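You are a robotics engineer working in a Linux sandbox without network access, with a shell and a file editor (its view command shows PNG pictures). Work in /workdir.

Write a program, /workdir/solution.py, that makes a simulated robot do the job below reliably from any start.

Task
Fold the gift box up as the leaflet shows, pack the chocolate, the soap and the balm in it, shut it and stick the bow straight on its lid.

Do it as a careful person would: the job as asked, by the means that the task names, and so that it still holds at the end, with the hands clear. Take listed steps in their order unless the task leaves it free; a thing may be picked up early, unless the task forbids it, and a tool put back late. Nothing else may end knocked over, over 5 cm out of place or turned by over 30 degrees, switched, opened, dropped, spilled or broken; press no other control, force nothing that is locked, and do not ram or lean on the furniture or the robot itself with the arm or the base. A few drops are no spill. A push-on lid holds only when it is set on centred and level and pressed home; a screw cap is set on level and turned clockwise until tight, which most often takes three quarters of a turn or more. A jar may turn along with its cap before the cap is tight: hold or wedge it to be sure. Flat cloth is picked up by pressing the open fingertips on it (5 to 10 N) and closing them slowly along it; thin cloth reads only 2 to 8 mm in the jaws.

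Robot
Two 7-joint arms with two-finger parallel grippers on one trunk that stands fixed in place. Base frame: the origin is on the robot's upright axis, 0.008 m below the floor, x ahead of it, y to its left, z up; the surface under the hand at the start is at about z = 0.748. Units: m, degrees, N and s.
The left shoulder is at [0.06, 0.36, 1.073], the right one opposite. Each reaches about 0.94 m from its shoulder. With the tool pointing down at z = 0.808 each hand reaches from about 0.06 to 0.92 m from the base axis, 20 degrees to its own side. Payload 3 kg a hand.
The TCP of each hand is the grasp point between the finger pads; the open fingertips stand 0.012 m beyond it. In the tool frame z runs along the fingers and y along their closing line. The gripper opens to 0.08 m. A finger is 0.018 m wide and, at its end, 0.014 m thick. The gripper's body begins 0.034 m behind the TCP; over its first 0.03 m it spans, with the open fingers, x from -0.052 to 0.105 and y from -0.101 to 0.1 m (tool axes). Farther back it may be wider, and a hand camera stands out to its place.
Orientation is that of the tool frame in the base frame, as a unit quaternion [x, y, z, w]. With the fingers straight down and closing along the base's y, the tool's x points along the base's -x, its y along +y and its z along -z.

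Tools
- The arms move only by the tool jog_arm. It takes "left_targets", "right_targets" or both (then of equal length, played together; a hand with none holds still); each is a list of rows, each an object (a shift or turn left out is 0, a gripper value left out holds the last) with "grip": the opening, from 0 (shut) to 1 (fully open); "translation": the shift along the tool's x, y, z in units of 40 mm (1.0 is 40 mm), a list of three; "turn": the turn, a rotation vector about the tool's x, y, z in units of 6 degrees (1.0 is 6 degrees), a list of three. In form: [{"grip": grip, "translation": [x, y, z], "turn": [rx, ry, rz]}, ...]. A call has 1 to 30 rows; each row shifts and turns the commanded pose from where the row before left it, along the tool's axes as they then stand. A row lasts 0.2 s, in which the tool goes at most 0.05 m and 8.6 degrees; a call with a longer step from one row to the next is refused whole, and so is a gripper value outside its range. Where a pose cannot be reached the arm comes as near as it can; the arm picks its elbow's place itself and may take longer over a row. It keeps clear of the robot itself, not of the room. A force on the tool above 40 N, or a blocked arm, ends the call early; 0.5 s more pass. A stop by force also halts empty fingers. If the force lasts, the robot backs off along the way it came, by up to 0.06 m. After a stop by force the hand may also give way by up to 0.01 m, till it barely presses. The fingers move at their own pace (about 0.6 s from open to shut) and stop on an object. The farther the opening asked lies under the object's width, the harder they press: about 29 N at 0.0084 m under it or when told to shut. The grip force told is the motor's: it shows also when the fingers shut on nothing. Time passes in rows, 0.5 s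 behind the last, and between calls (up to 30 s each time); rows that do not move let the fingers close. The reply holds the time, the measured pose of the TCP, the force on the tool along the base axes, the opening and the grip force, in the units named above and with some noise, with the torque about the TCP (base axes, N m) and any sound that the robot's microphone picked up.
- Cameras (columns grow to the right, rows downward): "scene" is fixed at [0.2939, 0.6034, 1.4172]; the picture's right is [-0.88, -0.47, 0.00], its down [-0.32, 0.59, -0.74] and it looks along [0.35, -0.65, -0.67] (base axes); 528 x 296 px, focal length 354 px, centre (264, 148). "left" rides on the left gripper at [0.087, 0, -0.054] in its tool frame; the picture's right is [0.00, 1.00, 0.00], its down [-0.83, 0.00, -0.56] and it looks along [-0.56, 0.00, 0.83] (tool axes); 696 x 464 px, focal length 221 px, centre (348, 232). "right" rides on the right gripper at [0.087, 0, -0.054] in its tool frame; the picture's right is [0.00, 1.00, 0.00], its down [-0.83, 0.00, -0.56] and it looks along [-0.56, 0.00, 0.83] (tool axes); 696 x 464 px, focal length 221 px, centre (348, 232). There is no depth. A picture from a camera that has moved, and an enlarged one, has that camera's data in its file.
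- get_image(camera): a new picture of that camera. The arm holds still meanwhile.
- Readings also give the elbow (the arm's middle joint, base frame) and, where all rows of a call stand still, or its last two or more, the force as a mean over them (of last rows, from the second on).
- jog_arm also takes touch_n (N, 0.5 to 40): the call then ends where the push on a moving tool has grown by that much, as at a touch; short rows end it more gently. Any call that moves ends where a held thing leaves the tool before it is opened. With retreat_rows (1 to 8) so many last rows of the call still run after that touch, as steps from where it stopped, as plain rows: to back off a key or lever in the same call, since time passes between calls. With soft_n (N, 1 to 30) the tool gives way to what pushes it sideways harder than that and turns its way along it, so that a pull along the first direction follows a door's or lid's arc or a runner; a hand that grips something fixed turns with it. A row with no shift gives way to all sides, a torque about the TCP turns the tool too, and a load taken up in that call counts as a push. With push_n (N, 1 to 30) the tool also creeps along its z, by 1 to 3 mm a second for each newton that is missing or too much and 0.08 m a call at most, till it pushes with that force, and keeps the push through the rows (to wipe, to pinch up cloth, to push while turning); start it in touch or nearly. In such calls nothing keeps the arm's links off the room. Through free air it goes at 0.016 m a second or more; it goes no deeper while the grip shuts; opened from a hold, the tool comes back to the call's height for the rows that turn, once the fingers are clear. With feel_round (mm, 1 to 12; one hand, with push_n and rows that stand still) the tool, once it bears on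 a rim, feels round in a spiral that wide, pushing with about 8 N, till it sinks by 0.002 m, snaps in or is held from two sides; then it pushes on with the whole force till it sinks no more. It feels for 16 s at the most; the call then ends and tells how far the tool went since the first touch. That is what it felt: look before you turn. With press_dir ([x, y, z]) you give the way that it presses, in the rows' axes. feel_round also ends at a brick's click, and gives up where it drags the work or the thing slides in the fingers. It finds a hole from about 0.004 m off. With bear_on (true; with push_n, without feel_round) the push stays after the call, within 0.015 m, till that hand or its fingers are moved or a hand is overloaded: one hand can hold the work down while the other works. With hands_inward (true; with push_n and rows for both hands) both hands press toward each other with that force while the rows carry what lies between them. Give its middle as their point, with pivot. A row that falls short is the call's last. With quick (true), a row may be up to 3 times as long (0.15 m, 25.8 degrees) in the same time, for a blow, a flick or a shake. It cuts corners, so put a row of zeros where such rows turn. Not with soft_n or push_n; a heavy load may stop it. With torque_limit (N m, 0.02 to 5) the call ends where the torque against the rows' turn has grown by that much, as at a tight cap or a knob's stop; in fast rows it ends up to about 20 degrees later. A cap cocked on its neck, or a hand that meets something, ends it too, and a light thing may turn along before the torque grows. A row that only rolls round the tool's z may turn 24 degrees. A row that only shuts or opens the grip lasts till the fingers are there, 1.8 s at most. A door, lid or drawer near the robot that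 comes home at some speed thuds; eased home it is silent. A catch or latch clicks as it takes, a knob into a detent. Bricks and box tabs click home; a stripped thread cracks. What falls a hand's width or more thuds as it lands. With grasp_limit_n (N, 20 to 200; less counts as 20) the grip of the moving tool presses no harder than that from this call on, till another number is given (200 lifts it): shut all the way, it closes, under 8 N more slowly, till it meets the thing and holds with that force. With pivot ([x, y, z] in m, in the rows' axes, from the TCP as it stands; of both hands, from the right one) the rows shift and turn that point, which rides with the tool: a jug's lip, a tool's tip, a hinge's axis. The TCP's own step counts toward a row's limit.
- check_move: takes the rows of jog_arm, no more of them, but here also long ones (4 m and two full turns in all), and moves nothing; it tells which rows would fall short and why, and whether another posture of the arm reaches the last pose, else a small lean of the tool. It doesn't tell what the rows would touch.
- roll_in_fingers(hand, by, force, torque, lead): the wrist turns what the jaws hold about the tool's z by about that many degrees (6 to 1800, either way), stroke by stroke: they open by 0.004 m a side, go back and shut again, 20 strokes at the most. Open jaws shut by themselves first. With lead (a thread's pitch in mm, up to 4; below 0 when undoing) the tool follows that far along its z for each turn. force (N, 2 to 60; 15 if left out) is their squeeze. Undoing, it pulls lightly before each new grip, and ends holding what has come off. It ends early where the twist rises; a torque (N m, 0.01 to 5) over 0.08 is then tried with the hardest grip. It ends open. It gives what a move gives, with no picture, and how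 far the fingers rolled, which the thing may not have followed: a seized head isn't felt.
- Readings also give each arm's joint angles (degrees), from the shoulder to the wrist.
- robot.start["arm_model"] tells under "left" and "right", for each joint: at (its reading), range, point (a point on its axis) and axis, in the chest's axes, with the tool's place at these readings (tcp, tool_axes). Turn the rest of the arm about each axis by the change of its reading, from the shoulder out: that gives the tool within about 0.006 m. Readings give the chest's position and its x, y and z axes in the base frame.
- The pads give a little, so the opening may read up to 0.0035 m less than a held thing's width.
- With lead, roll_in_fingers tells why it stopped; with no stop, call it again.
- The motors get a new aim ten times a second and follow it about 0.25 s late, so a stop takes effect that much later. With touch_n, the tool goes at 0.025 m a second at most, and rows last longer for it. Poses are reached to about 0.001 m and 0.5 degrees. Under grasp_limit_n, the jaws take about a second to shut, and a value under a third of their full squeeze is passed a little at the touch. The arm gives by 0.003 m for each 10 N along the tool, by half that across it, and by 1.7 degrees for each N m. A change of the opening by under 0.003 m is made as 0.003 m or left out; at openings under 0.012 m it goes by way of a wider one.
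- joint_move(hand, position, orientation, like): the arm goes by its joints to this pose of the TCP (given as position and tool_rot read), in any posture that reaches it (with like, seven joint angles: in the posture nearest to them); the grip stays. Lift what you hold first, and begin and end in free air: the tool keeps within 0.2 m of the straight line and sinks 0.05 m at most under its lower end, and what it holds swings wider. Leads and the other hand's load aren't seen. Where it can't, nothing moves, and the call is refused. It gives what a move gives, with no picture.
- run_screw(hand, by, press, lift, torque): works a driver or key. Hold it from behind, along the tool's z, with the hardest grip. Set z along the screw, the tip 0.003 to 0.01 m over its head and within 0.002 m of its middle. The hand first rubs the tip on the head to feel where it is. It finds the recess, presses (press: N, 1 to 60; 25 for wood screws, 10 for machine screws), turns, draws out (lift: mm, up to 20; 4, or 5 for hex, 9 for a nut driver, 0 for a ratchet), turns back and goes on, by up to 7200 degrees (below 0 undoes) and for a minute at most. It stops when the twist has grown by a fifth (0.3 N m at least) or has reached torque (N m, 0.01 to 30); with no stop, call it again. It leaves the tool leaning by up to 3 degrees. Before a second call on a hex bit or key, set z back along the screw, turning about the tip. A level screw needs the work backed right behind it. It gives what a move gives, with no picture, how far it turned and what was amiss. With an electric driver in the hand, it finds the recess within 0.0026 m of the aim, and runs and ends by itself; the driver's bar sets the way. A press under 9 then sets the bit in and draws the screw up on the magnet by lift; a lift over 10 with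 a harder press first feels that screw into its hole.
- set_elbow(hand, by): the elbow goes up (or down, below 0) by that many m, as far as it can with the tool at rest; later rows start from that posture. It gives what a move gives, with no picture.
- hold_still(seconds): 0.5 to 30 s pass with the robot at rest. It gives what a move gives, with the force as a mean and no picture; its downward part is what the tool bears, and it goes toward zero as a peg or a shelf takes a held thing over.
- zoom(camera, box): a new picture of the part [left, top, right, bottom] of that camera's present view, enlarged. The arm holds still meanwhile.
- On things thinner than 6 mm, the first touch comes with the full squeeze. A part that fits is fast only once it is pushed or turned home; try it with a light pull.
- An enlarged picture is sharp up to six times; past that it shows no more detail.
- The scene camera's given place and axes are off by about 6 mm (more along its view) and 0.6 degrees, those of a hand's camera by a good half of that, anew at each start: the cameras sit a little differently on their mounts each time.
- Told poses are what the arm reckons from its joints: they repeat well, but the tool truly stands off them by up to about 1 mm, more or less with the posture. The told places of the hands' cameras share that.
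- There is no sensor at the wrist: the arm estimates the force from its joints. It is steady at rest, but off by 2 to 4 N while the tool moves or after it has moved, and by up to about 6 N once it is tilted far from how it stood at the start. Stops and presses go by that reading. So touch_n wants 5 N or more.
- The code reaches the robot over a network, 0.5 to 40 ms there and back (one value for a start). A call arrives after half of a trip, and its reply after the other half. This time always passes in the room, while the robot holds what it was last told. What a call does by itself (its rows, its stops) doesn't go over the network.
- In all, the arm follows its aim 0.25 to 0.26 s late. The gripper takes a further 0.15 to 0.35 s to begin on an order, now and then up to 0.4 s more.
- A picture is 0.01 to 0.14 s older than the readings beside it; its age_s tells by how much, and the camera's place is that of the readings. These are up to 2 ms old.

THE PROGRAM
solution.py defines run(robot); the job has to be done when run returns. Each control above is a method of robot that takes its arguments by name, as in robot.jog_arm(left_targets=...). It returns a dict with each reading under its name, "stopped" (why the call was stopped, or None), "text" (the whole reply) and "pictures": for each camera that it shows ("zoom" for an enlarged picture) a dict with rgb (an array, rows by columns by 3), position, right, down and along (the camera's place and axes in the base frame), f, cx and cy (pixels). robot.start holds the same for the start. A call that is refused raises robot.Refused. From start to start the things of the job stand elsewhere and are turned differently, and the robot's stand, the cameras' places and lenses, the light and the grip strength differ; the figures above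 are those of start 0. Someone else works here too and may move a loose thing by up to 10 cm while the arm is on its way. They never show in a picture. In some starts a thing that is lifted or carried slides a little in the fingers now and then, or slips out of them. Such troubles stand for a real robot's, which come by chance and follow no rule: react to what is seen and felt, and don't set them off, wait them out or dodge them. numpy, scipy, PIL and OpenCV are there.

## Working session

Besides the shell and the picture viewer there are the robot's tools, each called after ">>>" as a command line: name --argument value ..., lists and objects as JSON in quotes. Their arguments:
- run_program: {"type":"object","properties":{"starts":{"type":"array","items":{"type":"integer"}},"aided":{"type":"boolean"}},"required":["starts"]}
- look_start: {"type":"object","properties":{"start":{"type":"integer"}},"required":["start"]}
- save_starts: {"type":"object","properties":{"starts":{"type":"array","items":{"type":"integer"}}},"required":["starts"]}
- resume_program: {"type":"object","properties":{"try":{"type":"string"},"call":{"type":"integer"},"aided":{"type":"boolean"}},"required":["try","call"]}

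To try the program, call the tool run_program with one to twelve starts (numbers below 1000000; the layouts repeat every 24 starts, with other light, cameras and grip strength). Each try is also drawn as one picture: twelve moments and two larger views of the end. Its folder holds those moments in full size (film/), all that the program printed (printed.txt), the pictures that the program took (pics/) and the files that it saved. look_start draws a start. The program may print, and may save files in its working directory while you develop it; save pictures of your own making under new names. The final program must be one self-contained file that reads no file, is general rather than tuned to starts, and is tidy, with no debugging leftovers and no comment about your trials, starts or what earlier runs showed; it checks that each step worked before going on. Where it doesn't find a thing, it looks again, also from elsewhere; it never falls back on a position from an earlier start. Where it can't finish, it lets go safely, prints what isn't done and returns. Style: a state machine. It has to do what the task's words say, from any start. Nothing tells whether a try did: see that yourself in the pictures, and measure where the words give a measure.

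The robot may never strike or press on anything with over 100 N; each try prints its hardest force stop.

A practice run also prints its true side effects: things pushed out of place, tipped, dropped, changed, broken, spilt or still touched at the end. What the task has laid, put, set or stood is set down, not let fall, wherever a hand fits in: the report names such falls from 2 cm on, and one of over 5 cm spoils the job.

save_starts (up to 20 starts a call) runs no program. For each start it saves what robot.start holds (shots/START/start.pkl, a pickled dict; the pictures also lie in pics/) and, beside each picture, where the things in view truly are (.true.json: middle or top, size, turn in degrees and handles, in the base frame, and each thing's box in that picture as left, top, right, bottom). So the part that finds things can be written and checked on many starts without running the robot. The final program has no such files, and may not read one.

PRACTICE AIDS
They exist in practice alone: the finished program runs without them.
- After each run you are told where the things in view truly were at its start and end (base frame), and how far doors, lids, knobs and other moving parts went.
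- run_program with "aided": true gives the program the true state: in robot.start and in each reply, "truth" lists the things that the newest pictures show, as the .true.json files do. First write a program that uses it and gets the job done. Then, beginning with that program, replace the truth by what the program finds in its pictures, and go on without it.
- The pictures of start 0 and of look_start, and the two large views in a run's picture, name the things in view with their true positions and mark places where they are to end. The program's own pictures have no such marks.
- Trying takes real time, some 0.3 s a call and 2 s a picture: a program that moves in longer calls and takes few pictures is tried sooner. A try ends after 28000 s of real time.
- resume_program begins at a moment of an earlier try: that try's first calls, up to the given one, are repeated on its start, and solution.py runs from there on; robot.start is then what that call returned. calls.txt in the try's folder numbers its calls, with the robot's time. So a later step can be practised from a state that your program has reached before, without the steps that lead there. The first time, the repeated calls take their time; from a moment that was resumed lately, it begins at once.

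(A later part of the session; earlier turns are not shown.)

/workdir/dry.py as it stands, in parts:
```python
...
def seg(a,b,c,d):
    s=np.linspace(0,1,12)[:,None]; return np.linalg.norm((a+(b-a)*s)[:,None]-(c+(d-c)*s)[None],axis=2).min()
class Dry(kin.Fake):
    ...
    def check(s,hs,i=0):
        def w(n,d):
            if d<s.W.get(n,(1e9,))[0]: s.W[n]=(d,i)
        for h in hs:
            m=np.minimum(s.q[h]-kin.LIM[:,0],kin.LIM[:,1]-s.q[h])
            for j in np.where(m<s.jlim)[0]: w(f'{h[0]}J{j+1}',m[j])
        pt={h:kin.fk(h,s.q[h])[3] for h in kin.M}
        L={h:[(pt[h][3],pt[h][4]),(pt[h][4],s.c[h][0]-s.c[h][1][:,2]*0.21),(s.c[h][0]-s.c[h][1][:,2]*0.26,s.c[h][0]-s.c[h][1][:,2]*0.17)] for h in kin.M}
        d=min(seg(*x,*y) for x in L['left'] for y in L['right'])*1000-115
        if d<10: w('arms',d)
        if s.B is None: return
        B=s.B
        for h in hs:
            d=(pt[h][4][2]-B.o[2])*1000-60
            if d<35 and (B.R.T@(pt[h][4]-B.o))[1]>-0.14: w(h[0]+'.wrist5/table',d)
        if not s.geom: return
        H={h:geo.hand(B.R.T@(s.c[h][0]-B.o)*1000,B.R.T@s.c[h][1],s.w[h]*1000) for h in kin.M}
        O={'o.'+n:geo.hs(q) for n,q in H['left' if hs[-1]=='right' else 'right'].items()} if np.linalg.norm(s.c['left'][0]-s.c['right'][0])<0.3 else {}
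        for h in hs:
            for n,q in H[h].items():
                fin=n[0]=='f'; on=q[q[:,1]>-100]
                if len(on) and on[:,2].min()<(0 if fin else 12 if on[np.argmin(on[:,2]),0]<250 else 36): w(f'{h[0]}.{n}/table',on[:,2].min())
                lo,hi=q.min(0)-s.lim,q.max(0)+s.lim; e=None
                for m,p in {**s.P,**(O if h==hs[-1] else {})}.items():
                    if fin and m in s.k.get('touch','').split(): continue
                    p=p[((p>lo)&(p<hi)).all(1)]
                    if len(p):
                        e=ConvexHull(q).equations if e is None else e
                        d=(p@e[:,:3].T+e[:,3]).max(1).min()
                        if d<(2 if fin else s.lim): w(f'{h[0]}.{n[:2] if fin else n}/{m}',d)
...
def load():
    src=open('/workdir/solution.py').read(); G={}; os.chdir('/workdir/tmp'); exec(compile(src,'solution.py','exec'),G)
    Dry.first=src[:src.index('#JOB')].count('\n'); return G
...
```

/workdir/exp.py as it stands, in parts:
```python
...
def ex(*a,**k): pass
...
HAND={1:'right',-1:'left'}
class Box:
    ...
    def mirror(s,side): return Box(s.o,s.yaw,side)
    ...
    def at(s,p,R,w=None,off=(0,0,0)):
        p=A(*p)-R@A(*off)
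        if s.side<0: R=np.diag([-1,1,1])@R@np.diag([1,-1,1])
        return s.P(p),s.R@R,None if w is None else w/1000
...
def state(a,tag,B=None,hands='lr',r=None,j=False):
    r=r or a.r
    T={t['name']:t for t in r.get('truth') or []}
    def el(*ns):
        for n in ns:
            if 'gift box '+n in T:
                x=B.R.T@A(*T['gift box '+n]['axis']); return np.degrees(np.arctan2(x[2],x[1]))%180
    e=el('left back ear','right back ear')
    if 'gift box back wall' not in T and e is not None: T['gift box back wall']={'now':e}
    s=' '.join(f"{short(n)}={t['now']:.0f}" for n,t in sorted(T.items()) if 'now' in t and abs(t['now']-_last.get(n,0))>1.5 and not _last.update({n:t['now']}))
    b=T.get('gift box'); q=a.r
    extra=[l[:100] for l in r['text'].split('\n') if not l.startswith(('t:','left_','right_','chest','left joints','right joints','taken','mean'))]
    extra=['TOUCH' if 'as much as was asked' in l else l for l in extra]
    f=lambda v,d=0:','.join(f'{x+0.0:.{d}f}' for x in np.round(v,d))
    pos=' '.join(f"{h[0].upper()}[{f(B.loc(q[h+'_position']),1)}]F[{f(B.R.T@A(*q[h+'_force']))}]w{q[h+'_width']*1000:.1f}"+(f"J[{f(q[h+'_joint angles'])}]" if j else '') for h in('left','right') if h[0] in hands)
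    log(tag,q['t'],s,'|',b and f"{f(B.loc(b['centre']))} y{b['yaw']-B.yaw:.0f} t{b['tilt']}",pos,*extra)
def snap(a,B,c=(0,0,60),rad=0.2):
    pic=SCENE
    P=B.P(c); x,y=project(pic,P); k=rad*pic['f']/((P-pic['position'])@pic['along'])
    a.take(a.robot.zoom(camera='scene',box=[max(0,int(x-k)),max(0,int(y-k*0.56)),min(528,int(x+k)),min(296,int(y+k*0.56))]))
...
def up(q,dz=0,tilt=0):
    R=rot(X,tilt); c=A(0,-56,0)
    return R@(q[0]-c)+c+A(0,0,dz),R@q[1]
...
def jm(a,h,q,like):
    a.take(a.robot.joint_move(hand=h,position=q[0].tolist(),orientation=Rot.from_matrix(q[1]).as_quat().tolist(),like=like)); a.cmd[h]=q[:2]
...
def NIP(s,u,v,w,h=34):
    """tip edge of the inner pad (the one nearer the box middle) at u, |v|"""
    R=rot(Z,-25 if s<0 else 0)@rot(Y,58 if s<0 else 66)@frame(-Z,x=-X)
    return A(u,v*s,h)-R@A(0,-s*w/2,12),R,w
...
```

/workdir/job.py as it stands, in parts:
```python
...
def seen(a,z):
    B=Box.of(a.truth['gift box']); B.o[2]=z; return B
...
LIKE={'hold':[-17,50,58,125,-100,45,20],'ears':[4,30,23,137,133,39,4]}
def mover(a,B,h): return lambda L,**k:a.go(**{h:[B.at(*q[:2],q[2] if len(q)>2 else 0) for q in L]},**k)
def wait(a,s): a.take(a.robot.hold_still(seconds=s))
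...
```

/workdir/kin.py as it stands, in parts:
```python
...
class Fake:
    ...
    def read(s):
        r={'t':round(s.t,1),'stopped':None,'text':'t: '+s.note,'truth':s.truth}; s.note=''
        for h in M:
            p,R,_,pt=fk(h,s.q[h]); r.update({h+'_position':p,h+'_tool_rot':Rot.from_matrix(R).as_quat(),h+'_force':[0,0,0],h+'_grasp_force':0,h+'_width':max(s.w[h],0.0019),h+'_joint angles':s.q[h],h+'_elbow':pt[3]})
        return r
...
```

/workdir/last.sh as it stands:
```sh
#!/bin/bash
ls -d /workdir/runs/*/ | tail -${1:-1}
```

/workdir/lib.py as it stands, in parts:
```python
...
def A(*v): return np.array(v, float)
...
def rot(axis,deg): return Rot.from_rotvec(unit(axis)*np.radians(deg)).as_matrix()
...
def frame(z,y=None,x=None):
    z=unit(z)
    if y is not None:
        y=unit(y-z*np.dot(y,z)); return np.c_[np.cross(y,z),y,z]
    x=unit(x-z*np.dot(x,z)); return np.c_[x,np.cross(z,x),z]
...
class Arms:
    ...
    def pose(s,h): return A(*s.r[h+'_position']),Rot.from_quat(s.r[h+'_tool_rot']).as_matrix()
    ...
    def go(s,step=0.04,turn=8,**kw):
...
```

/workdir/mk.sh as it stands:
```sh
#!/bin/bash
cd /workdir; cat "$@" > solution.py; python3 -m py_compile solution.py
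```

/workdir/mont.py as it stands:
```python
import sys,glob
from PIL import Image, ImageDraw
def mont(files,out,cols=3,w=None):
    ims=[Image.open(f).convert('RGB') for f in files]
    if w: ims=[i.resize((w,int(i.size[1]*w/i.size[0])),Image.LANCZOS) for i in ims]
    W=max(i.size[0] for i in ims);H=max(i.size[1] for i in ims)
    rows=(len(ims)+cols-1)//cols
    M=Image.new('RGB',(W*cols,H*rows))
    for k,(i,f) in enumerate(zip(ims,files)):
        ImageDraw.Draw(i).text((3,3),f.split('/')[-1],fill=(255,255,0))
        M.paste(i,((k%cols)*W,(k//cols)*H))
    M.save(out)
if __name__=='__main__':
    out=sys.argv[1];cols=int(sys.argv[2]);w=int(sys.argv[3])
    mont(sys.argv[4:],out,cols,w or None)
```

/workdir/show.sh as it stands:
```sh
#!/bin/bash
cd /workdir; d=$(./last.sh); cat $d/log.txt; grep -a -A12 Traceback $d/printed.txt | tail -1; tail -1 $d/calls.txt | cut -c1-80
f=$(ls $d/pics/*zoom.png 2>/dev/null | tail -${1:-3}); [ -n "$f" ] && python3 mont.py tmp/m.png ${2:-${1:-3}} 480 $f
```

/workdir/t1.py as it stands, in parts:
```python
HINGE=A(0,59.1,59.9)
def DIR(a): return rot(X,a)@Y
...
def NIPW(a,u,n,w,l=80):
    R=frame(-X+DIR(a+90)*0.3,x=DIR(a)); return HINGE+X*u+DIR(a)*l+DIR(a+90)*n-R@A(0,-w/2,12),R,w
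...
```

```bash
cd /workdir && sed -i "s/'taken','mean'/'taken','mean','stops so'/" exp.py; cat runs/041_start19/log.txt | sed 's/stops so far.*//'; tail -36 runs/041_start19/calls.txt | cut -c1-30 | paste - - - -
```

```text
balm 275.7 b=89 lt=95 rbe=90 rfe=90 ri=90 ro=90 rt=89 tuck=57 | -1,0,0 y-0 t0 R[292.8,100.5,36.1]F[4,1,22]w28.5J[14,42,-2,105,0,33,-6] 
2.1
down 282.0 f=90 lbe=90 li=85 lid=-28 | 6,11,0 y7 t1 R[28.4,25.5,29.5]F[2,0,1]w0.0 
[325.51200084  88.69575701  15.        ] -69.0
soap 290.7  | 6,12,0 y8 t0 R[320.0,17.0,22.7]F[0,0,1]w53.1J[14,33,-2,124,2,22,-9] 
19.1
down 295.5 lfe=90 lo=90 | 8,4,0 y5 t0 R[24.1,-14.5,30.9]F[0,0,-1]w53.1 
[ 24.7014265  -23.27744678  10.        ] -90.0
pinch 309.8  | 6,1,3 y2 t2 L[-118.1,94.1,122.4]F[-1,0,3]w1.9J[-27,58,29,93,66,77,68] R[119.0,94.5,120.3]F[1,-2,0]w1.8J[-18,59,35,94,77,63,64] 
fold 318.6 lw=61 lid=-30 rw=62 | 3,2,1 y1 t1 L[-97.3,62.8,141.7]F[2,0,6]w1.9J[-16,29,32,121,154,28,15] R[97.0,62.6,138.5]F[1,-2,-1]w1.9J[91,60,-62,114,163,34,81] 
off 323.7 lw=33 lid=-28 rw=33 | 3,3,0 y1 t0  
in 326.1 lw=108 rw=119 | 4,3,0 y1 t0 L[-75.7,97.5,130.2]F[-1,1,-4]w35.0 R[75.8,98.2,129.9]F[0,-2,0]w35.0 
nip 327.3 lw=101 rw=123 | 5,4,0 y1 t0 L[-77.3,93.7,132.8]F[-2,3,-2]w24.2 R[77.0,93.8,132.1]F[0,-2,-1]w24.3 
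roll 329.6 b=91 lw=94 lid=-8 rw=131 | 7,-5,0 y-0 t0 L[-77.2,55.1,138.6]F[-1,2,0]w24.2 R[76.9,55.3,138.2]F[1,0,-2]w24.3 
roll 331.8 lw=90 lid=19 rw=134 | 9,-6,0 y-0 t0 L[-76.9,19.2,125.2]F[-1,1,0]w24.2 R[77.1,19.3,125.0]F[1,-2,-1]w24.3 
roll 334.0 lw=88 lid=50 | 10,-7,0 y1 t0 L[-76.9,-5.7,96.5]F[0,0,-1]w24.0J[-36,52,42,112,50,60,-16] R[77.3,-6.0,96.3]F[1,0,0]w23.8J[74,75,-64,112,139,116,-8] 
off 341.0 lw=83 rw=83 | 27,-10,0 y-3 t0  
128 271.2 s jog_arm	129 271.9 s jog_arm	130 272.8 s jog_arm	131 274.5 s jog_arm
132 275.7 s jog_arm	133 280.1 s jog_arm	134 282.0 s jog_arm	135 283.1 s jog_arm
136 284.4 s jog_arm	137 286.5 s jog_arm	138 287.4 s jog_arm	139 289.2 s jog_arm
140 290.7 s jog_arm	141 294.4 s jog_arm	142 295.5 s jog_arm	143 296.6 s jog_arm
144 297.5 s jog_arm	145 300.4 s jog_arm	146 302.8 s joint_move	147 306.8 s joint_move
148 308.3 s jog_arm	149 309.8 s jog_arm	150 314.1 s jog_arm	151 318.6 s hold_still
152 319.9 s jog_arm	153 321.4 s jog_arm	154 323.7 s jog_arm	155 326.1 s jog_arm
156 327.3 s jog_arm	157 329.6 s jog_arm	158 331.8 s jog_arm	159 334.0 s jog_arm
160 338.5 s hold_still	161 339.7 s jog_arm	162 341.0 s jog_arm	163 341.0 s zoom
```

View /workdir/runs/041_start19/film.png

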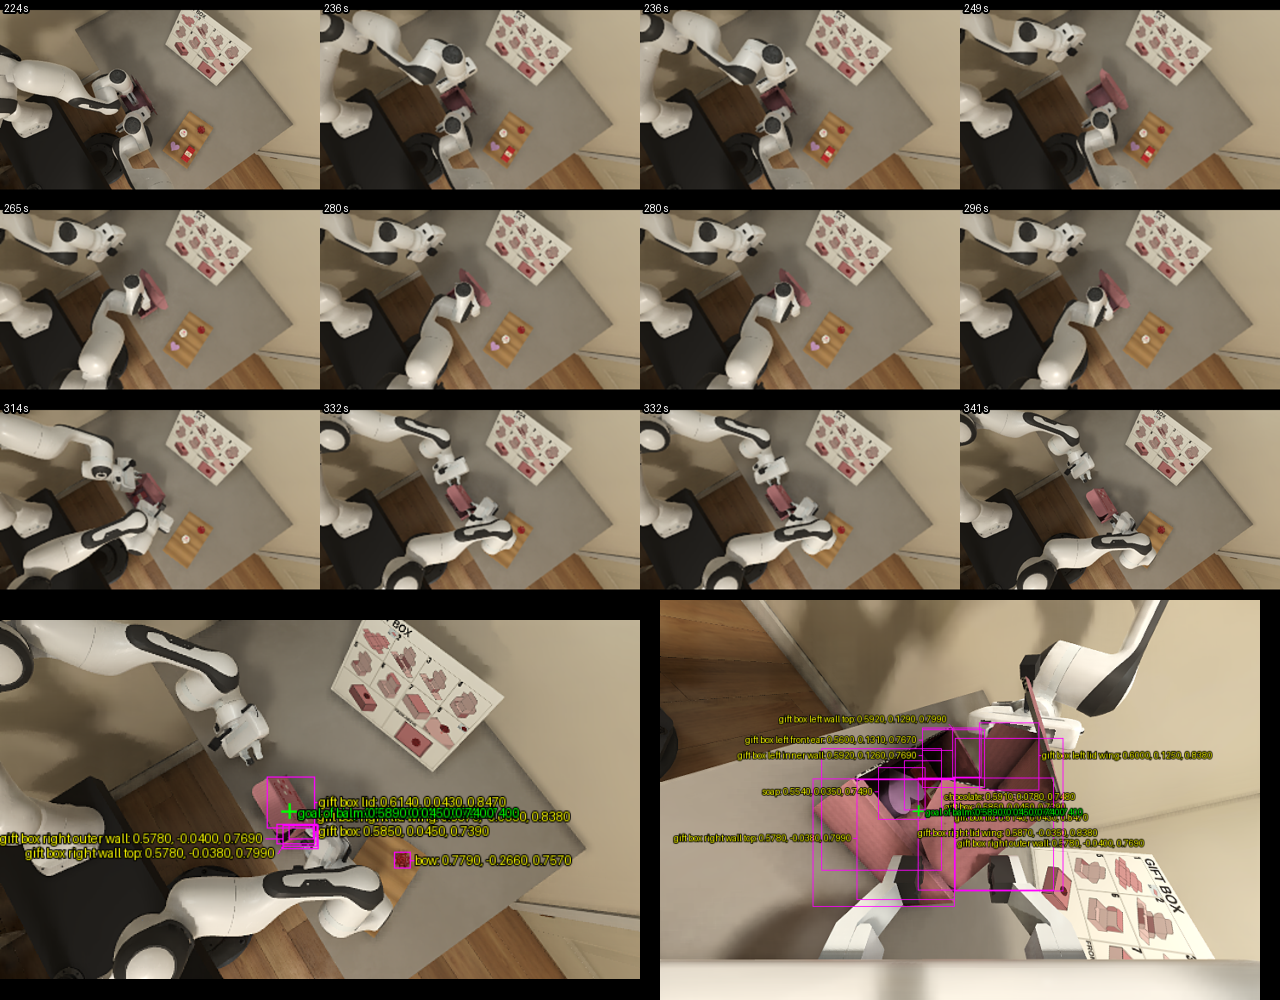

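```bash
cd /workdir
python3 - <<'E'
s=open('/workdir/t1.py').read()
s=s[:s.index('def run')]+'''def CUP(a,t,d,w=None,tilt=35):
    R=frame(DIR(270+tilt),x=-X); n=DIR(a+t+90); m=DIR(a+90)
    p=HINGE+DIR(a)*110+DIR(a+t)*d-n*(0.75+14*max(0,-n@R[:,1]))
    w=w or -((p-HINGE)@m+0.75)/(R[:,1]@m)
    return p-R@A(0,-w/2,12),R,w
def PRESS(a,l,w=45,tilt=35):
    R=frame(DIR(270+tilt),x=-X); return HINGE+DIR(a)*l-DIR(a+90)*0.75-R@A(0,w/2,12),R,w
def STOP(v=58,z=42):
    R=rot(X,-25)@frame(-Z,x=Y); return A(0,v,z)-R@A(-9,0,12),R,76
def shut(a,B,la):
    L=mover(a,B,'left'); B=B.mirror(-1); R=mover(a,B,'right'); ex(B,touch='b tuck lid')
    jm(a,'left',B.at(*STOP(100,140)),[0,50,10,80,0,70,-160]); L([STOP(80,60),STOP(75)]); L([STOP()],step=0.01); state(a,'stop',B,'l',j=True)
    jm(a,'right',B.at(*up(CUP(la,57,36,70),60)),LIKE['hold'])
    for k in((la,57,36,70),(130,70,38,70),(134,90,40,70),(137,113,38,60),(143,113,35),(151,113,32),(158,110,28)):
        ex(B,lid=k[0]-87,tuck=k[1]); R([CUP(*k)],step=0.012); state(a,f'cup{k[:2]}',B,'r',j=k[0]==158)
    R([PRESS(158,98)],step=0.01); state(a,'free',B,'r')
    for k in(168,176,180,182):
        ex(B,lid=k-87,tuck=90); R([PRESS(k,98)],touch_n=15); state(a,f'p{k}',B,'r')
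    wait(a,6); state(a,'held',B,'r'); R([PRESS(172,98)],step=0.004); state(a,'172',B,'r'); R([PRESS(130,150)]); L([STOP(80),STOP(100,140)]); state(a,'off',B,'')
    a.go(left=B.at((250,100,200),STOP()[1]),right=B.at((-200,-100,200),PRESS(0,0)[1]))
    for i in range(3): wait(a,4); state(a,'w',B,'')
def run(robot):
    a=Arms(robot); B=Box(A(0.585,0.045,0.739),-95,1); ex(B,f=90,b=87,lid=29,tuck=57,lw=85,rw=85,touch='f',**{m+n:90 for m in'lr' for n in('fe','be','o','t','i')})
    a.go(**{h:[B.mirror(s).at(*q) for q in(NIPW(146,170,21,36,74),up(NIPW(120,220,21,36,74),80))] for s,h in HAND.items()})
    shut(a,B,116); snap(a,B)
'''
open('/workdir/t1.py','w').write(s)
E
./mk.sh lib.py exp.py job.py t1.py; python3 dry.py 041 341
```

```text
  stop [19, 60, 11, 65, 0, 79, -158] [59, 68, -75, 118, 120, 139, 11]
L128  arms:6@0
L43  arms:-12@4
L43  arms:-10@0
L43  arms:7@0
  cup(158, 110) [19, 60, 11, 65, 0, 79, -158] [-7, 49, 56, 115, -101, 55, 25]
t 44
```

```bash
cd /workdir && sed -i 's/\[0,50,10,80,0,70,-160\]/[-5,70,55,68,-45,90,-150]/' t1.py && ./mk.sh lib.py exp.py job.py t1.py; python3 dry.py 041 341
```

```text
  stop [-4, 75, 55, 63, -42, 87, -141] [59, 68, -75, 118, 120, 139, 11]
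  cup(158, 110) [-4, 75, 55, 63, -42, 87, -141] [-7, 49, 56, 115, -101, 55, 25]
t 44
```

>>> resume_program --try "041_start19" --call 162 --aided true

```text
start 19: the program crashed; ended at 349 s after 5 calls; force stops 0; side effects: none; picture: runs/042_start19/film.png
truly, at the start (base frame, m): gift box middle [0.6, 0.074, 0.739], turned -84.0 degrees; chocolate middle [0.636, -0.328, 0.754], turned -71.0 degrees; gift box inside top [0.604, 0.075, 0.74], turned -84.0 degrees; soap middle [0.594, -0.251, 0.755], turned -71.0 degrees; balm middle [0.684, -0.221, 0.754], turned -71.0 degrees; bow middle [0.779, -0.266, 0.757], turned -71.0 degrees; gift box front wall middle [0.515, 0.065, 0.739], turned to 0.0 degrees (shut 90.0, open 0.0); gift box left front ear middle [0.505, 0.173, 0.739], turned to -0.0 degrees (shut 90.0, open 0.0); gift box left outer wall middle [0.588, 0.19, 0.739], turned to -0.0 degrees (shut 90.0, open 0.0); gift box left wall top middle [0.584, 0.222, 0.739], turned to 0.0 degrees (shut 90.0, open 0.0); gift box back wall middle [0.686, 0.083, 0.739], turned to -0.0 degrees (shut 90.0, open 0.0); gift box right front ear middle [0.528, -0.042, 0.739], turned to -0.0 degrees (shut 90.0, open 0.0); gift box left inner wall middle [0.581, 0.254, 0.739], turned to 0.0 degrees (shut 90.0, open 0.0); gift box left back ear middle [0.673, 0.191, 0.739], turned to 0.0 degrees (shut 90.0, open 0.0); gift box right outer wall middle [0.612, -0.041, 0.739], turned to -0.0 degrees (shut 90.0, open 0.0); gift box right wall top middle [0.616, -0.073, 0.739], turned to 0.0 degrees (shut 90.0, open 0.0)
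truly, at the end (base frame, m): gift box middle [0.586, 0.064, 0.739], turned -97.0 degrees; chocolate middle [0.595, 0.096, 0.748], turned -101.0 degrees; soap middle [0.555, 0.055, 0.749], turned -102.0 degrees; bow middle [0.779, -0.266, 0.757], turned -71.0 degrees; gift box back wall middle [0.641, 0.057, 0.769], turned to 91.3 degrees (shut 90.0, open 0.0); gift box lid middle [0.614, 0.06, 0.847], turned to 28.1 degrees (shut 90.0, open 0.0); gift box right back ear middle [0.606, -0.023, 0.767], turned to 89.5 degrees (shut 90.0, open 0.0); gift box right inner wall middle [0.576, -0.016, 0.769], turned to 90.5 degrees (shut 90.0, open 0.0); gift box right wall top middle [0.575, -0.019, 0.799], turned to 88.9 degrees (shut 90.0, open 0.0); gift box right outer wall middle [0.575, -0.021, 0.769], turned to 89.6 degrees (shut 90.0, open 0.0); gift box right lid wing middle [0.583, -0.016, 0.837], turned to 85.2 degrees (shut 90.0, open 0.0); gift box left inner wall middle [0.597, 0.144, 0.769], turned to 84.8 degrees (shut 90.0, open 0.0); gift box left wall top middle [0.597, 0.147, 0.799], turned to 94.5 degrees (shut 90.0, open 0.0); gift box left lid wing middle [0.604, 0.142, 0.837], turned to 83.7 degrees (shut 90.0, open 0.0); gift box left outer wall middle [0.597, 0.149, 0.769], turned to 89.6 degrees (shut 90.0, open 0.0); gift box front wall middle [0.53, 0.071, 0.768], turned to 89.4 degrees (shut 90.0, open 0.0)
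truly, parts that move: gift box front wall turns from 90 (shut) to 0 (open) degrees: 0 at the start, 0 to 89.9 on the way, 89.4 at the end; gift box left front ear turns from 90 (shut) to 0 (open) degrees: -0 at the start, -0 to -0 on the way, -0 at the end; gift box left outer wall turns from 90 (shut) to 0 (open) degrees: -0 at the start, -0 to 89.6 on the way, 89.6 at the end; gift box left wall top turns from 90 (shut) to 0 (open) degrees: 0 at the start, 0 to 94.6 on the way, 94.5 at the end; gift box back wall turns from 90 (shut) to 0 (open) degrees: -0 at the start, -0 to 91.3 on the way, 91.3 at the end; gift box right front ear turns from 90 (shut) to 0 (open) degrees: -0 at the start, -0 to -0 on the way, -0 at the end; gift box left inner wall turns from 90 (shut) to 0 (open) degrees: 0 at the start, 0 to 84.8 on the way, 84.8 at the end; gift box left back ear turns from 90 (shut) to 0 (open) degrees: 0 at the start, 0 to 0 on the way, 0 at the end
Traceback (most recent call last):
  File "solution.py", line 295, in run
    shut(a,B,116); snap(a,B)
    ~~~~^^^^^^^^^
  File "solution.py", line 283, in shut
    jm(a,'right',B.at(*up(CUP(la,57,36,70),60)),LIKE['hold'])
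    ~~^^^^^^^^^^^^^^^^^^^^^^^^^^^^^^^^^^^^^^^^^^^^^^^^^^^^^^^
  File "solution.py", line 133, in jm
    a.take(a.robot.joint_move(hand=h,position=q[0].tolist(),orientation=Rot.from_matrix(q[1]).as_quat().tolist(),like=like)); a.cmd[h]=q[:2]
           ~~~~~~~~~~~~~~~~~~^^^^^^^^^^^^^^^^^^^^^^^^^^^^^^^^^^^^^^^^^^^^^^^^^^^^^^^^^^^^^^^^^^^^^^^^^^^^^^^^^^^^^^^^^^^^^^
Refused: it found no way there; nothing moved
```

```bash
cd /workdir && cat > st.py <<'E'
import pickle,sys,glob,numpy as np
for r in pickle.load(open(glob.glob(f'/workdir/runs/{sys.argv[1]}*/states.pkl')[0],'rb'))[-int(sys.argv[2]):]:
    print(r['t'],[(t['centre'],t['yaw']) for t in r['truth'] if t['name']==(sys.argv[3:] or ['gift box'])[0]],r['left_position'],r['right_position'])
E
python3 st.py 042 6; cat runs/042*/log.txt; python3 st.py 041 4
```

```text
340.0 [([0.586, 0.064, 0.739], -97.0)] [0.5968, 0.2085, 0.8404] [0.5888, -0.0649, 0.84]
341.7 [([0.586, 0.064, 0.739], -97.0)] [0.6274, 0.2689, 0.9429] [0.5873, -0.1822, 0.9423]
346.5 [([0.586, 0.064, 0.739], -97.0)] [0.6983, 0.0351, 0.8863] [0.5873, -0.1821, 0.9422]
347.8 [([0.586, 0.064, 0.739], -97.0)] [0.6728, 0.0368, 0.7883] [0.5872, -0.182, 0.9423]
348.7 [([0.586, 0.064, 0.739], -97.0)] [0.6563, 0.0392, 0.788] [0.5872, -0.1819, 0.9422]
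stop 348.7 b=91 li=85 lw=84 lt=94 lid=28 rbe=90 ri=90 rw=85 ro=90 rt=89 | 19,-1,0 y-2 t0 L[0.4,71.5,49.0]F[1,-2,2]w76.5J[11,63,24,65,-12,80,-153]
334.0 [([0.589, 0.062, 0.739], -91.0)] [0.5926, 0.149, 0.8355] [0.5877, -0.0051, 0.8353]
338.5 [([0.589, 0.062, 0.739], -91.0)] [0.5926, 0.149, 0.8356] [0.5877, -0.0051, 0.8354]
339.7 [([0.589, 0.062, 0.739], -92.0)] [0.5956, 0.1468, 0.8403] [0.591, -0.0029, 0.8401]
341.0 [([0.585, 0.045, 0.739], -95.0)] [0.5975, 0.208, 0.8403] [0.5894, -0.0641, 0.8405]
```

```bash
cd /workdir
python3 - <<'E'
s=open('/workdir/t1.py').read()
s=s.replace("B=Box(A(0.585,0.045,0.739),-95,1)","B=seen(a,0.739)")
s=s.replace("    shut(a,B,116)","    jm(a,'right',B.at((280,-50,250),frame(-Z,x=X-Y)),[0,30,20,120,-20,45,10]); shut(a,B,117)")
open('/workdir/t1.py','w').write(s)
E
./mk.sh lib.py exp.py job.py t1.py
```

```text
(no output)
```

>>> resume_program --try "041_start19" --call 162 --aided true

```text
start 19: the program crashed; ended at 354 s after 6 calls; force stops 0; side effects: none; picture: runs/043_start19/film.png
truly, at the start (base frame, m): gift box middle [0.6, 0.074, 0.739], turned -84.0 degrees; chocolate middle [0.636, -0.328, 0.754], turned -71.0 degrees; gift box inside top [0.604, 0.075, 0.74], turned -84.0 degrees; soap middle [0.594, -0.251, 0.755], turned -71.0 degrees; balm middle [0.684, -0.221, 0.754], turned -71.0 degrees; bow middle [0.779, -0.266, 0.757], turned -71.0 degrees; gift box front wall middle [0.515, 0.065, 0.739], turned to 0.0 degrees (shut 90.0, open 0.0); gift box left front ear middle [0.505, 0.173, 0.739], turned to -0.0 degrees (shut 90.0, open 0.0); gift box left outer wall middle [0.588, 0.19, 0.739], turned to -0.0 degrees (shut 90.0, open 0.0); gift box left wall top middle [0.584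, 0.222, 0.739], turned to 0.0 degrees (shut 90.0, open 0.0); gift box back wall middle [0.686, 0.083, 0.739], turned to -0.0 degrees (shut 90.0, open 0.0); gift box right front ear middle [0.528, -0.042, 0.739], turned to -0.0 degrees (shut 90.0, open 0.0); gift box left inner wall middle [0.581, 0.254, 0.739], turned to 0.0 degrees (shut 90.0, open 0.0); gift box left back ear middle [0.673, 0.191, 0.739], turned to 0.0 degrees (shut 90.0, open 0.0); gift box right outer wall middle [0.612, -0.041, 0.739], turned to -0.0 degrees (shut 90.0, open 0.0); gift box right wall top middle [0.616, -0.073, 0.739], turned to 0.0 degrees (shut 90.0, open 0.0)
truly, at the end (base frame, m): gift box middle [0.586, 0.064, 0.739], turned -97.0 degrees; chocolate middle [0.595, 0.096, 0.748], turned -101.0 degrees; gift box inside top [0.59, 0.063, 0.74], turned -97.0 degrees; soap middle [0.555, 0.055, 0.749], turned -102.0 degrees; balm middle [0.675, -0.256, 0.754], turned -69.0 degrees; bow middle [0.779, -0.266, 0.757], turned -71.0 degrees; gift box back wall middle [0.641, 0.057, 0.769], turned to 91.3 degrees (shut 90.0, open 0.0); gift box lid middle [0.614, 0.06, 0.847], turned to 28.1 degrees (shut 90.0, open 0.0); gift box left inner wall middle [0.597, 0.144, 0.769], turned to 84.8 degrees (shut 90.0, open 0.0); gift box left wall top middle [0.597, 0.147, 0.799], turned to 94.5 degrees (shut 90.0, open 0.0); gift box right inner wall middle [0.576, -0.016, 0.769], turned to 90.5 degrees (shut 90.0, open 0.0); gift box right wall top middle [0.575, -0.019, 0.799], turned to 88.9 degrees (shut 90.0, open 0.0); gift box left outer wall middle [0.597, 0.149, 0.769], turned to 89.6 degrees (shut 90.0, open 0.0); gift box left lid wing middle [0.604, 0.142, 0.837], turned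 to 83.7 degrees (shut 90.0, open 0.0); gift box right lid wing middle [0.583, -0.016, 0.837], turned to 85.2 degrees (shut 90.0, open 0.0); gift box right outer wall middle [0.575, -0.021, 0.769], turned to 89.6 degrees (shut 90.0, open 0.0)
truly, parts that move: gift box front wall turns from 90 (shut) to 0 (open) degrees: 0 at the start, 0 to 0 on the way, 0 at the end; gift box left front ear turns from 90 (shut) to 0 (open) degrees: -0 at the start, -0 to 89.5 on the way, 89.5 at the end; gift box left outer wall turns from 90 (shut) to 0 (open) degrees: -0 at the start, -0 to 89.6 on the way, 89.6 at the end; gift box left wall top turns from 90 (shut) to 0 (open) degrees: 0 at the start, 0 to 94.5 on the way, 94.5 at the end; gift box back wall turns from 90 (shut) to 0 (open) degrees: -0 at the start, -0 to 91.3 on the way, 91.3 at the end; gift box right front ear turns from 90 (shut) to 0 (open) degrees: -0 at the start, -0 to 89.5 on the way, 89.5 at the end; gift box left inner wall turns from 90 (shut) to 0 (open) degrees: 0 at the start, 0 to 84.8 on the way, 84.8 at the end; gift box left back ear turns from 90 (shut) to 0 (open) degrees: 0 at the start, 0 to 0 on the way, 0 at the end
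Traceback (most recent call last):
  File "solution.py", line 295, in run
    jm(a,'right',B.at((280,-50,250),frame(-Z,x=X-Y)),[0,30,20,120,-20,45,10]); shut(a,B,117); snap(a,B)
                                                                               ~~~~^^^^^^^^^
  File "solution.py", line 283, in shut
    jm(a,'right',B.at(*up(CUP(la,57,36,70),60)),LIKE['hold'])
    ~~^^^^^^^^^^^^^^^^^^^^^^^^^^^^^^^^^^^^^^^^^^^^^^^^^^^^^^^
  File "solution.py", line 133, in jm
    a.take(a.robot.joint_move(hand=h,position=q[0].tolist(),orientation=Rot.from_matrix(q[1]).as_quat().tolist(),like=like)); a.cmd[h]=q[:2]
           ~~~~~~~~~~~~~~~~~~^^^^^^^^^^^^^^^^^^^^^^^^^^^^^^^^^^^^^^^^^^^^^^^^^^^^^^^^^^^^^^^^^^^^^^^^^^^^^^^^^^^^^^^^^^^^^^
Refused: it found no way there; nothing moved
```

```bash
cd /workdir && ./show.sh 1
```

```text
stop 353.7 b=91 li=85 lw=84 lo=90 lt=94 lid=28 ri=90 rw=85 ro=90 rt=89 | 0,0,0 y0 t0 L[-0.1,71.5,49.2]F[0,-1,2]w76.5J[2,66,38,66,-26,82,-150]
    a.take(a.robot.joint_move(hand=h,position=q[0].tolist(),orientation=Rot.from_matrix(q[1]).as_quat().tolist(),like=like)); a.cmd[h]=q[:2]
167 353.7 s jog_arm
```

```bash
cd /workdir && python3 - <<'E'
s=open('/workdir/t1.py').read()
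s=s.replace("""    jm(a,'left',B.at(*STOP(100,140))""","""    if 0: jm(a,'left',B.at(*STOP(100,140))""")
s=s.replace("""jm(a,'right',B.at(*up(CUP(la,57,36,70),60)),LIKE['hold'])""","""q=up(CUP(la,57,36,70),40); jm(a,'right',B.at(q[0]+A(-150,-60,20),q[1]),LIKE['hold']); R([(*q,70)])""")
s=s[:s.index("    a.go(**{h:[B.mirror(s).at(*q) for q in(NIPW(146,170")]+"    shut(a,B,117); snap(a,B)\n"
open('/workdir/t1.py','w').write(s)
E
./mk.sh lib.py exp.py job.py t1.py
```

```text
(no output)
```

>>> resume_program --try "043_start19" --call 167 --aided true

```text
start 19: the program crashed; ended at 358 s after 2 calls; force stops 0; side effects: none; picture: runs/044_start19/film.png
truly, at the start (base frame, m): gift box middle [0.6, 0.074, 0.739], turned -84.0 degrees; chocolate middle [0.636, -0.328, 0.754], turned -71.0 degrees; gift box inside top [0.604, 0.075, 0.74], turned -84.0 degrees; soap middle [0.594, -0.251, 0.755], turned -71.0 degrees; balm middle [0.684, -0.221, 0.754], turned -71.0 degrees; bow middle [0.779, -0.266, 0.757], turned -71.0 degrees; gift box front wall middle [0.515, 0.065, 0.739], turned to 0.0 degrees (shut 90.0, open 0.0); gift box left front ear middle [0.505, 0.173, 0.739], turned to -0.0 degrees (shut 90.0, open 0.0); gift box left outer wall middle [0.588, 0.19, 0.739], turned to -0.0 degrees (shut 90.0, open 0.0); gift box left wall top middle [0.584, 0.222, 0.739], turned to 0.0 degrees (shut 90.0, open 0.0); gift box back wall middle [0.686, 0.083, 0.739], turned to -0.0 degrees (shut 90.0, open 0.0); gift box right front ear middle [0.528, -0.042, 0.739], turned to -0.0 degrees (shut 90.0, open 0.0); gift box left inner wall middle [0.581, 0.254, 0.739], turned to 0.0 degrees (shut 90.0, open 0.0); gift box left back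 ear middle [0.673, 0.191, 0.739], turned to 0.0 degrees (shut 90.0, open 0.0); gift box right outer wall middle [0.612, -0.041, 0.739], turned to -0.0 degrees (shut 90.0, open 0.0); gift box right wall top middle [0.616, -0.073, 0.739], turned to 0.0 degrees (shut 90.0, open 0.0)
truly, at the end (base frame, m): gift box middle [0.585, 0.064, 0.739], turned -97.0 degrees; chocolate middle [0.594, 0.096, 0.748], turned -101.0 degrees; gift box inside top [0.589, 0.063, 0.74], turned -97.0 degrees; soap middle [0.554, 0.054, 0.749], turned -102.0 degrees; balm middle [0.675, -0.256, 0.754], turned -69.0 degrees; bow middle [0.779, -0.266, 0.757], turned -71.0 degrees; gift box back wall middle [0.64, 0.057, 0.769], turned to 91.3 degrees (shut 90.0, open 0.0); gift box lid middle [0.612, 0.06, 0.847], turned to 28.1 degrees (shut 90.0, open 0.0); gift box left inner wall middle [0.595, 0.144, 0.769], turned to 84.8 degrees (shut 90.0, open 0.0); gift box left wall top middle [0.596, 0.147, 0.799], turned to 94.5 degrees (shut 90.0, open 0.0); gift box left outer wall middle [0.596, 0.149, 0.769], turned to 89.6 degrees (shut 90.0, open 0.0); gift box right inner wall middle [0.575, -0.017, 0.769], turned to 90.5 degrees (shut 90.0, open 0.0); gift box left lid wing middle [0.603, 0.142, 0.837], turned to 83.7 degrees (shut 90.0, open 0.0); gift box right wall top middle [0.574, -0.019, 0.799], turned to 88.9 degrees (shut 90.0, open 0.0); gift box right outer wall middle [0.574, -0.022, 0.769], turned to 89.6 degrees (shut 90.0, open 0.0); gift box right lid wing middle [0.582, -0.016, 0.837], turned to 85.2 degrees (shut 90.0, open 0.0)
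truly, parts that move: gift box front wall turns from 90 (shut) to 0 (open) degrees: 0 at the start, 0 to 0 on the way, 0 at the end; gift box left front ear turns from 90 (shut) to 0 (open) degrees: -0 at the start, -0 to 89.5 on the way, 89.5 at the end; gift box left outer wall turns from 90 (shut) to 0 (open) degrees: -0 at the start, -0 to 89.6 on the way, 89.6 at the end; gift box left wall top turns from 90 (shut) to 0 (open) degrees: 0 at the start, 0 to 94.5 on the way, 94.5 at the end; gift box back wall turns from 90 (shut) to 0 (open) degrees: -0 at the start, -0 to 91.3 on the way, 91.3 at the end; gift box right front ear turns from 90 (shut) to 0 (open) degrees: -0 at the start, -0 to 89.5 on the way, 89.5 at the end; gift box left inner wall turns from 90 (shut) to 0 (open) degrees: 0 at the start, 0 to 84.8 on the way, 84.8 at the end; gift box left back ear turns from 90 (shut) to 0 (open) degrees: 0 at the start, 0 to 0 on the way, 0 at the end
Traceback (most recent call last):
  File "solution.py", line 294, in run
    shut(a,B,117); snap(a,B)
    ~~~~^^^^^^^^^
  File "solution.py", line 283, in shut
    q=up(CUP(la,57,36,70),40); jm(a,'right',B.at(q[0]+A(-150,-60,20),q[1]),LIKE['hold']); R([(*q,70)])
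                                                                                          ~^^^^^^^^^^^
  File "solution.py", line 198, in <lambda>
    def mover(a,B,h): return lambda L,**k:a.go(**{h:[B.at(*q[:2],q[2] if len(q)>2 else 0) for q in L]},**k)
                                          ~~~~^^^^^^^^^^^^^^^^^^^^^^^^^^^^^^^^^^^^^^^^^^^^^^^^^^^^^^^^^^^^^
  File "solution.py", line 64, in go
    return s.play(paths,**kw)
           ~~~~~~^^^^^^^^^^^^
  File "solution.py", line 48, in play
    if 'touch_n' not in kw: raise RuntimeError(r['stopped'] or r['text'][r['text'].find('out of reach')-12:][:300])
                            ^^^^^^^^^^^^^^^^^^^^^^^^^^^^^^^^^^^^^^^^^^^^^^^^^^^^^^^^^^^^^^^^^^^^^^^^^^^^^^^^^^^^^^^
RuntimeError: stopped in row 4 (left hand): the arm was blocked (arm near the other arm); the commanded pose is now the measured one
```

```bash
cd /workdir && ./show.sh 1
```

```text
    def mover(a,B,h): return lambda L,**k:a.go(**{h:[B.at(*q[:2],q[2] if len(q)>2 else 0) for q in L]},**k)
169 358.5 s jog_arm
```

```bash
cd /workdir && python3 - <<'E'
import pickle,glob,numpy as np,kin,dry
from lib import *
def D(r):
    L={}
    for h in kin.M:
        p,R,_,pt=kin.fk(h,A(*r[h+'_joint angles'])); z=R[:,2]
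        L[h]={'fore':(pt[3],pt[4]),'wr':(pt[4],p-z*.21),'fl':(p-z*.26,p-z*.1),'body':(p-z*.07-R[:,1]*.08,p-z*.07+R[:,1]*.08),'cam':(p-z*.067,p-z*.067+R[:,0]*.09)}
    out=sorted((round(dry.seg(*x,*y)*1000),a,b) for a,x in L['left'].items() for b,y in L['right'].items())
    return out
r=pickle.load(open(glob.glob('runs/044*/states.pkl')[0],'rb'))[-1]
print(D(r)[:10]); print(r['text'])
best={}
for f in sorted(glob.glob('runs/0[34]*/states.pkl'))[:-1]:
    for r in pickle.load(open(f,'rb')):
        for d,a,b in D(r):
            k=tuple(sorted((a,b)))
            if d<best.get(k,(999,))[0]: best[k]=(d,f[5:8],r['t'])
print(sorted(best.items(),key=lambda x:x[1]))
E
grep -l "near the other" runs/*/log.txt runs/*/printed.txt
```

```text
[(188, 'fore', 'body'), (197, 'wr', 'body'), (201, 'fore', 'cam'), (211, 'fore', 'fl'), (223, 'wr', 'cam'), (230, 'fl', 'body'), (244, 'wr', 'fl'), (255, 'fore', 'wr'), (264, 'fl', 'cam'), (268, 'body', 'body')]
t: 358.5
left_position: [0.6568, 0.0568, 0.7862]
left_tool_rot: [0.974, -0.059, -0.219, -0.013]
left_force: [-0.5, 1.4, -1.5]
left_torque: [-0.09, 0.07, 0.16]
left_width: 0.0765
left_grasp_force: 0.1
left_joint angles: [1.6, 66.1, 37.8, 66.0, -25.9, 81.9, -149.9]
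left_elbow: [0.374, 0.3011, 1.1411]
right_position: [0.5354, -0.0273, 0.9929]
right_tool_rot: [-0.63, 0.717, -0.225, 0.195]
right_force: [0.9, -1.1, 2.0]
right_torque: [0.04, 0.15, 0.04]
right_width: 0.0702
right_grasp_force: 0.0
right_joint angles: [-36.4, 20.1, 77.8, 129.0, -73.6, 44.8, 9.0]
right_elbow: [0.2091, -0.369, 1.3642]
right hand out of reach, approached as far as the arm can: row 3 (row 3: the arm would meet the other arm; short by 0.005 m and 0.0 degrees)
right joints allow a turn about the tool's z of: [100.0, -30.0]
chest position: [0.0004, -0.0002, 1.0729]
chest axes: [[1.0, 0.0003, -0.0001], [-0.0003, 1.0, 0.0002], [0.0001, -0.0002, 1.0]]
stops so far: 2, the hardest at 80 N
stopped in row 4 (left hand): the arm was blocked (arm near the other arm); the commanded pose is now the measured one
[(('body', 'body'), (71, '036', 122.9)), (('body', 'cam'), (92, '036', 122.2)), (('body', 'fl'), (103, '036', 122.2)), (('cam', 'fl'), (144, '034', 103.9)), (('cam', 'cam'), (150, '036', 122.9)), (('body', 'wr'), (153, '040', 227.5)), (('fl', 'fl'), (159, '040', 237.9)), (('fl', 'wr'), (161, '040', 237.9)), (('wr', 'wr'), (162, '040', 237.9)), (('cam', 'wr'), (164, '034', 103.9)), (('fl', 'fore'), (204, '036', 129.4)), (('fore', 'wr'), (215, '036', 129.4)), (('body', 'fore'), (215, '036', 134.9)), (('cam', 'fore'), (217, '036', 129.4)), (('fore', 'fore'), (290, '036', 134.9))]
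runs/044_start19/printed.txt
```

View /workdir/runs/044_start19/film.png

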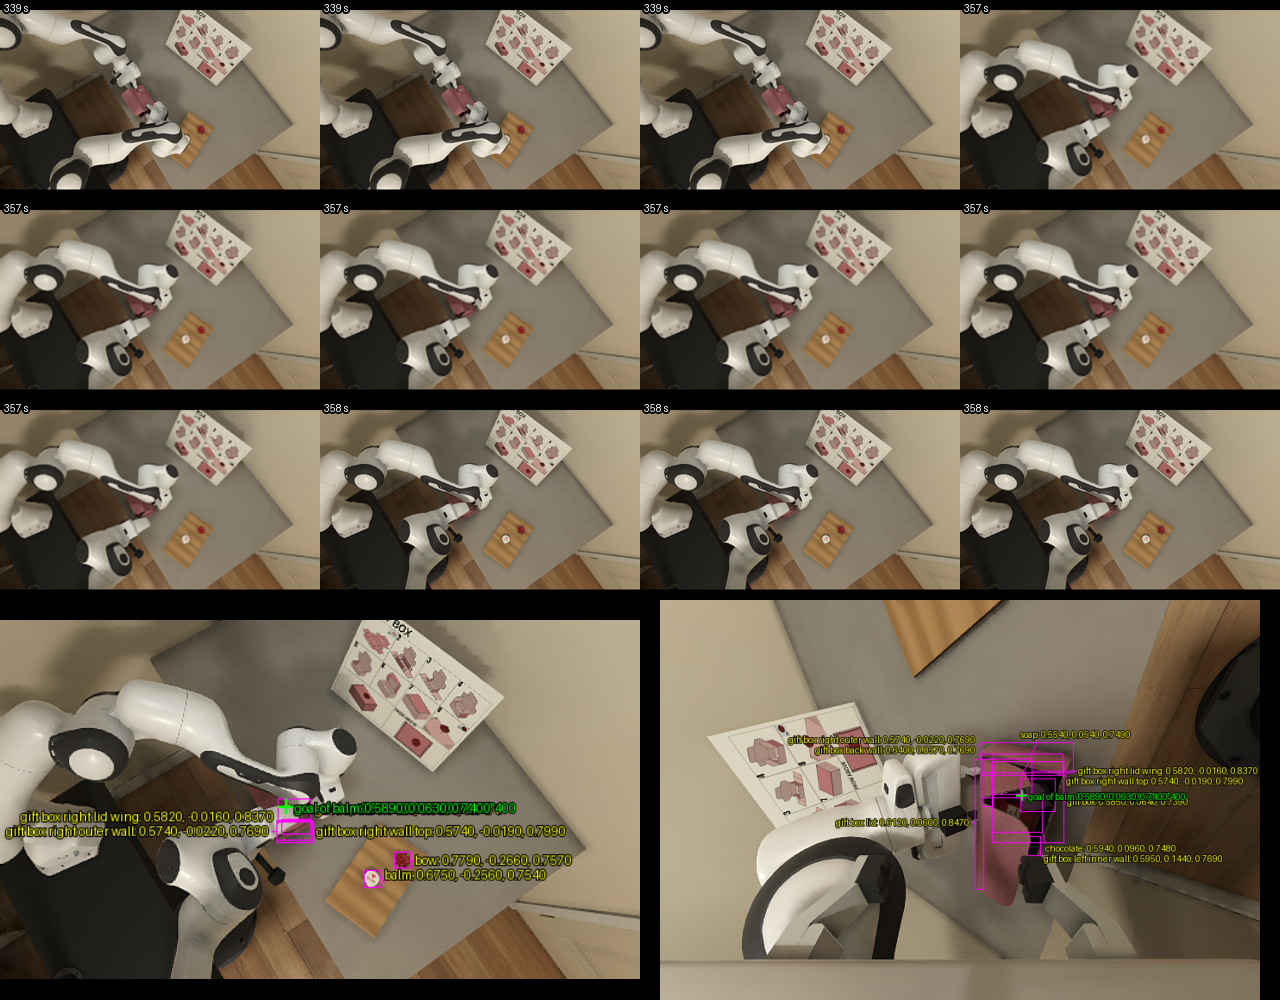

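```bash
cd /workdir
python3 - <<'E'
s=open('/workdir/dry.py').read()
a=s.index("        L={h:[(pt[h][3]"); b=s.index("        if s.B is None")
s=s[:a]+'''        L={}
        for h in kin.M:
            p,R=s.c[h]; z=R[:,2]; q=pt[h]
            L[h]=[('fore',q[3],q[4],140),('wr',q[4],p-z*.21,80),('fl',p-z*.26,p-z*.1,65),('body',p-z*.07-R[:,1]*.08,p-z*.07+R[:,1]*.08,36),('cam',p-z*.067,p-z*.067+R[:,0]*.09,36)]
        if np.linalg.norm(s.c['left'][0]-s.c['right'][0])<0.45:
            d,n=min((seg(*x[1:3],*y[1:3])*1000-x[3]-y[3]-20*({x[0],y[0]}=={'fore','body'}),x[0]+'/'+y[0]) for x in L['left'] for y in L['right'])
            if d<0: w('arms.'+n,d)
'''+s[b:]
open('/workdir/dry.py','w').write(s)
s=open('/workdir/t1.py').read()
a=s.index("def STOP"); b=s.index("    q=up(CUP(la")
s=s[:a]+'''def STOP(v=56.5,z=32):
    R=rot(Z,35)@rot(Y,64)@frame(-Z,x=-X); return A(43,v,z)-R@A(9,-14,12),R,0
def shut(a,B,la):
    B=B.mirror(-1); L=mover(a,B,'left'); R=mover(a,B,'right'); ex(B,touch='b tuck lid')
    jm(a,'left',B.at(STOP()[0]+A(150,30,110),STOP()[1]),[-10,60,20,80,65,100,30]); L([(STOP()[0]+A(40,30,10),STOP()[1]),STOP(70)]); L([STOP()],step=0.01); state(a,'stop',B,'l',j=True)
'''+s[b:]
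s=s.replace("p=HINGE+DIR(a)*110+DIR(a+t)*d-n","p=HINGE+X*35+DIR(a)*110+DIR(a+t)*d-n").replace("return HINGE+DIR(a)*l-DIR(a+90)*0.75","return HINGE+X*35+DIR(a)*l-DIR(a+90)*0.75")
s=s.replace("R([PRESS(130,150)]); L([STOP(80),STOP(100,140)])","R([up(PRESS(172,98),100)]); L([STOP(90)])").replace("(-200,-100,200)","(-200,-100,240)")
open('/workdir/t1.py','w').write(s)
E
./mk.sh lib.py exp.py job.py t1.py; tail -7 runs/043*/calls.txt; python3 dry.py 043 346.5
```

```text
161 339.7 s jog_arm
162 340.0 s jog_arm
163 342.5 s jog_arm
164 346.8 s joint_move
165 351.5 s joint_move
166 352.8 s jog_arm
167 353.7 s jog_arm
L43  l.block/table:3@5
L43  l.block/table:3@0 l.body/b:4@1 l.body/lbe:4@1 l.body/lo:4@1 l.body/lt:4@1
  stop [5, 72, 8, 58, 42, 94, 43] [63, 66, -74, 122, 122, 136, 12]
L43  arms.fore/fl:-11@4
L43  arms.fore/fl:-17@3
L43  arms.fore/wr:-25@3
L43  arms.fore/wr:-28@1
L43  arms.fore/wr:-28@0
L43  arms.fore/wr:-27@0
L43  arms.fore/wr:-24@0
L43  arms.fore/wr:-22@0
  cup(158, 110) [5, 72, 8, 58, 42, 94, 43] [-3, 60, 61, 105, -103, 66, 23]
L43  arms.fore/wr:-21@0
L43  arms.fore/wr:-15@0
L43  arms.fore/wr:-10@0
L43  arms.fore/wr:-8@0
L43  arms.fore/wr:-7@0
L43  arms.fore/wr:-13@4
L43  arms.fore/wr:-25@1
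L43 left SHORT 0.004 arms.fore/fl:-15@0 l.block/table:3@0
L135 left SHORT 0.003 
t 44
```

```bash
cd /workdir && python3 - <<'E'
s=open('/workdir/t1.py').read()
s=s.replace("R=rot(Z,35)@rot(Y,64)@frame(-Z,x=-X); return A(43,v,z)","R=rot(Z,22)@rot(Y,64)@frame(-Z,x=-X); return A(51,v,z)").replace("v=56.5,z=32","v=56.5,z=42").replace("[-10,60,20,80,65,100,30]","[-15,72,35,75,30,90,50]").replace("X*35+","X*30+")
open('/workdir/t1.py','w').write(s)
E
./mk.sh lib.py exp.py job.py t1.py; python3 dry.py 043 346.9
```

```text
L43  l.f+/lbe:-0@1
  stop [-15, 66, 32, 78, 29, 72, 50] [21, -7, -2, 140, -1, 47, -18]
  cup(158, 110) [-15, 66, 32, 78, 29, 72, 50] [-4, 60, 61, 106, -103, 66, 23]
t 44
```

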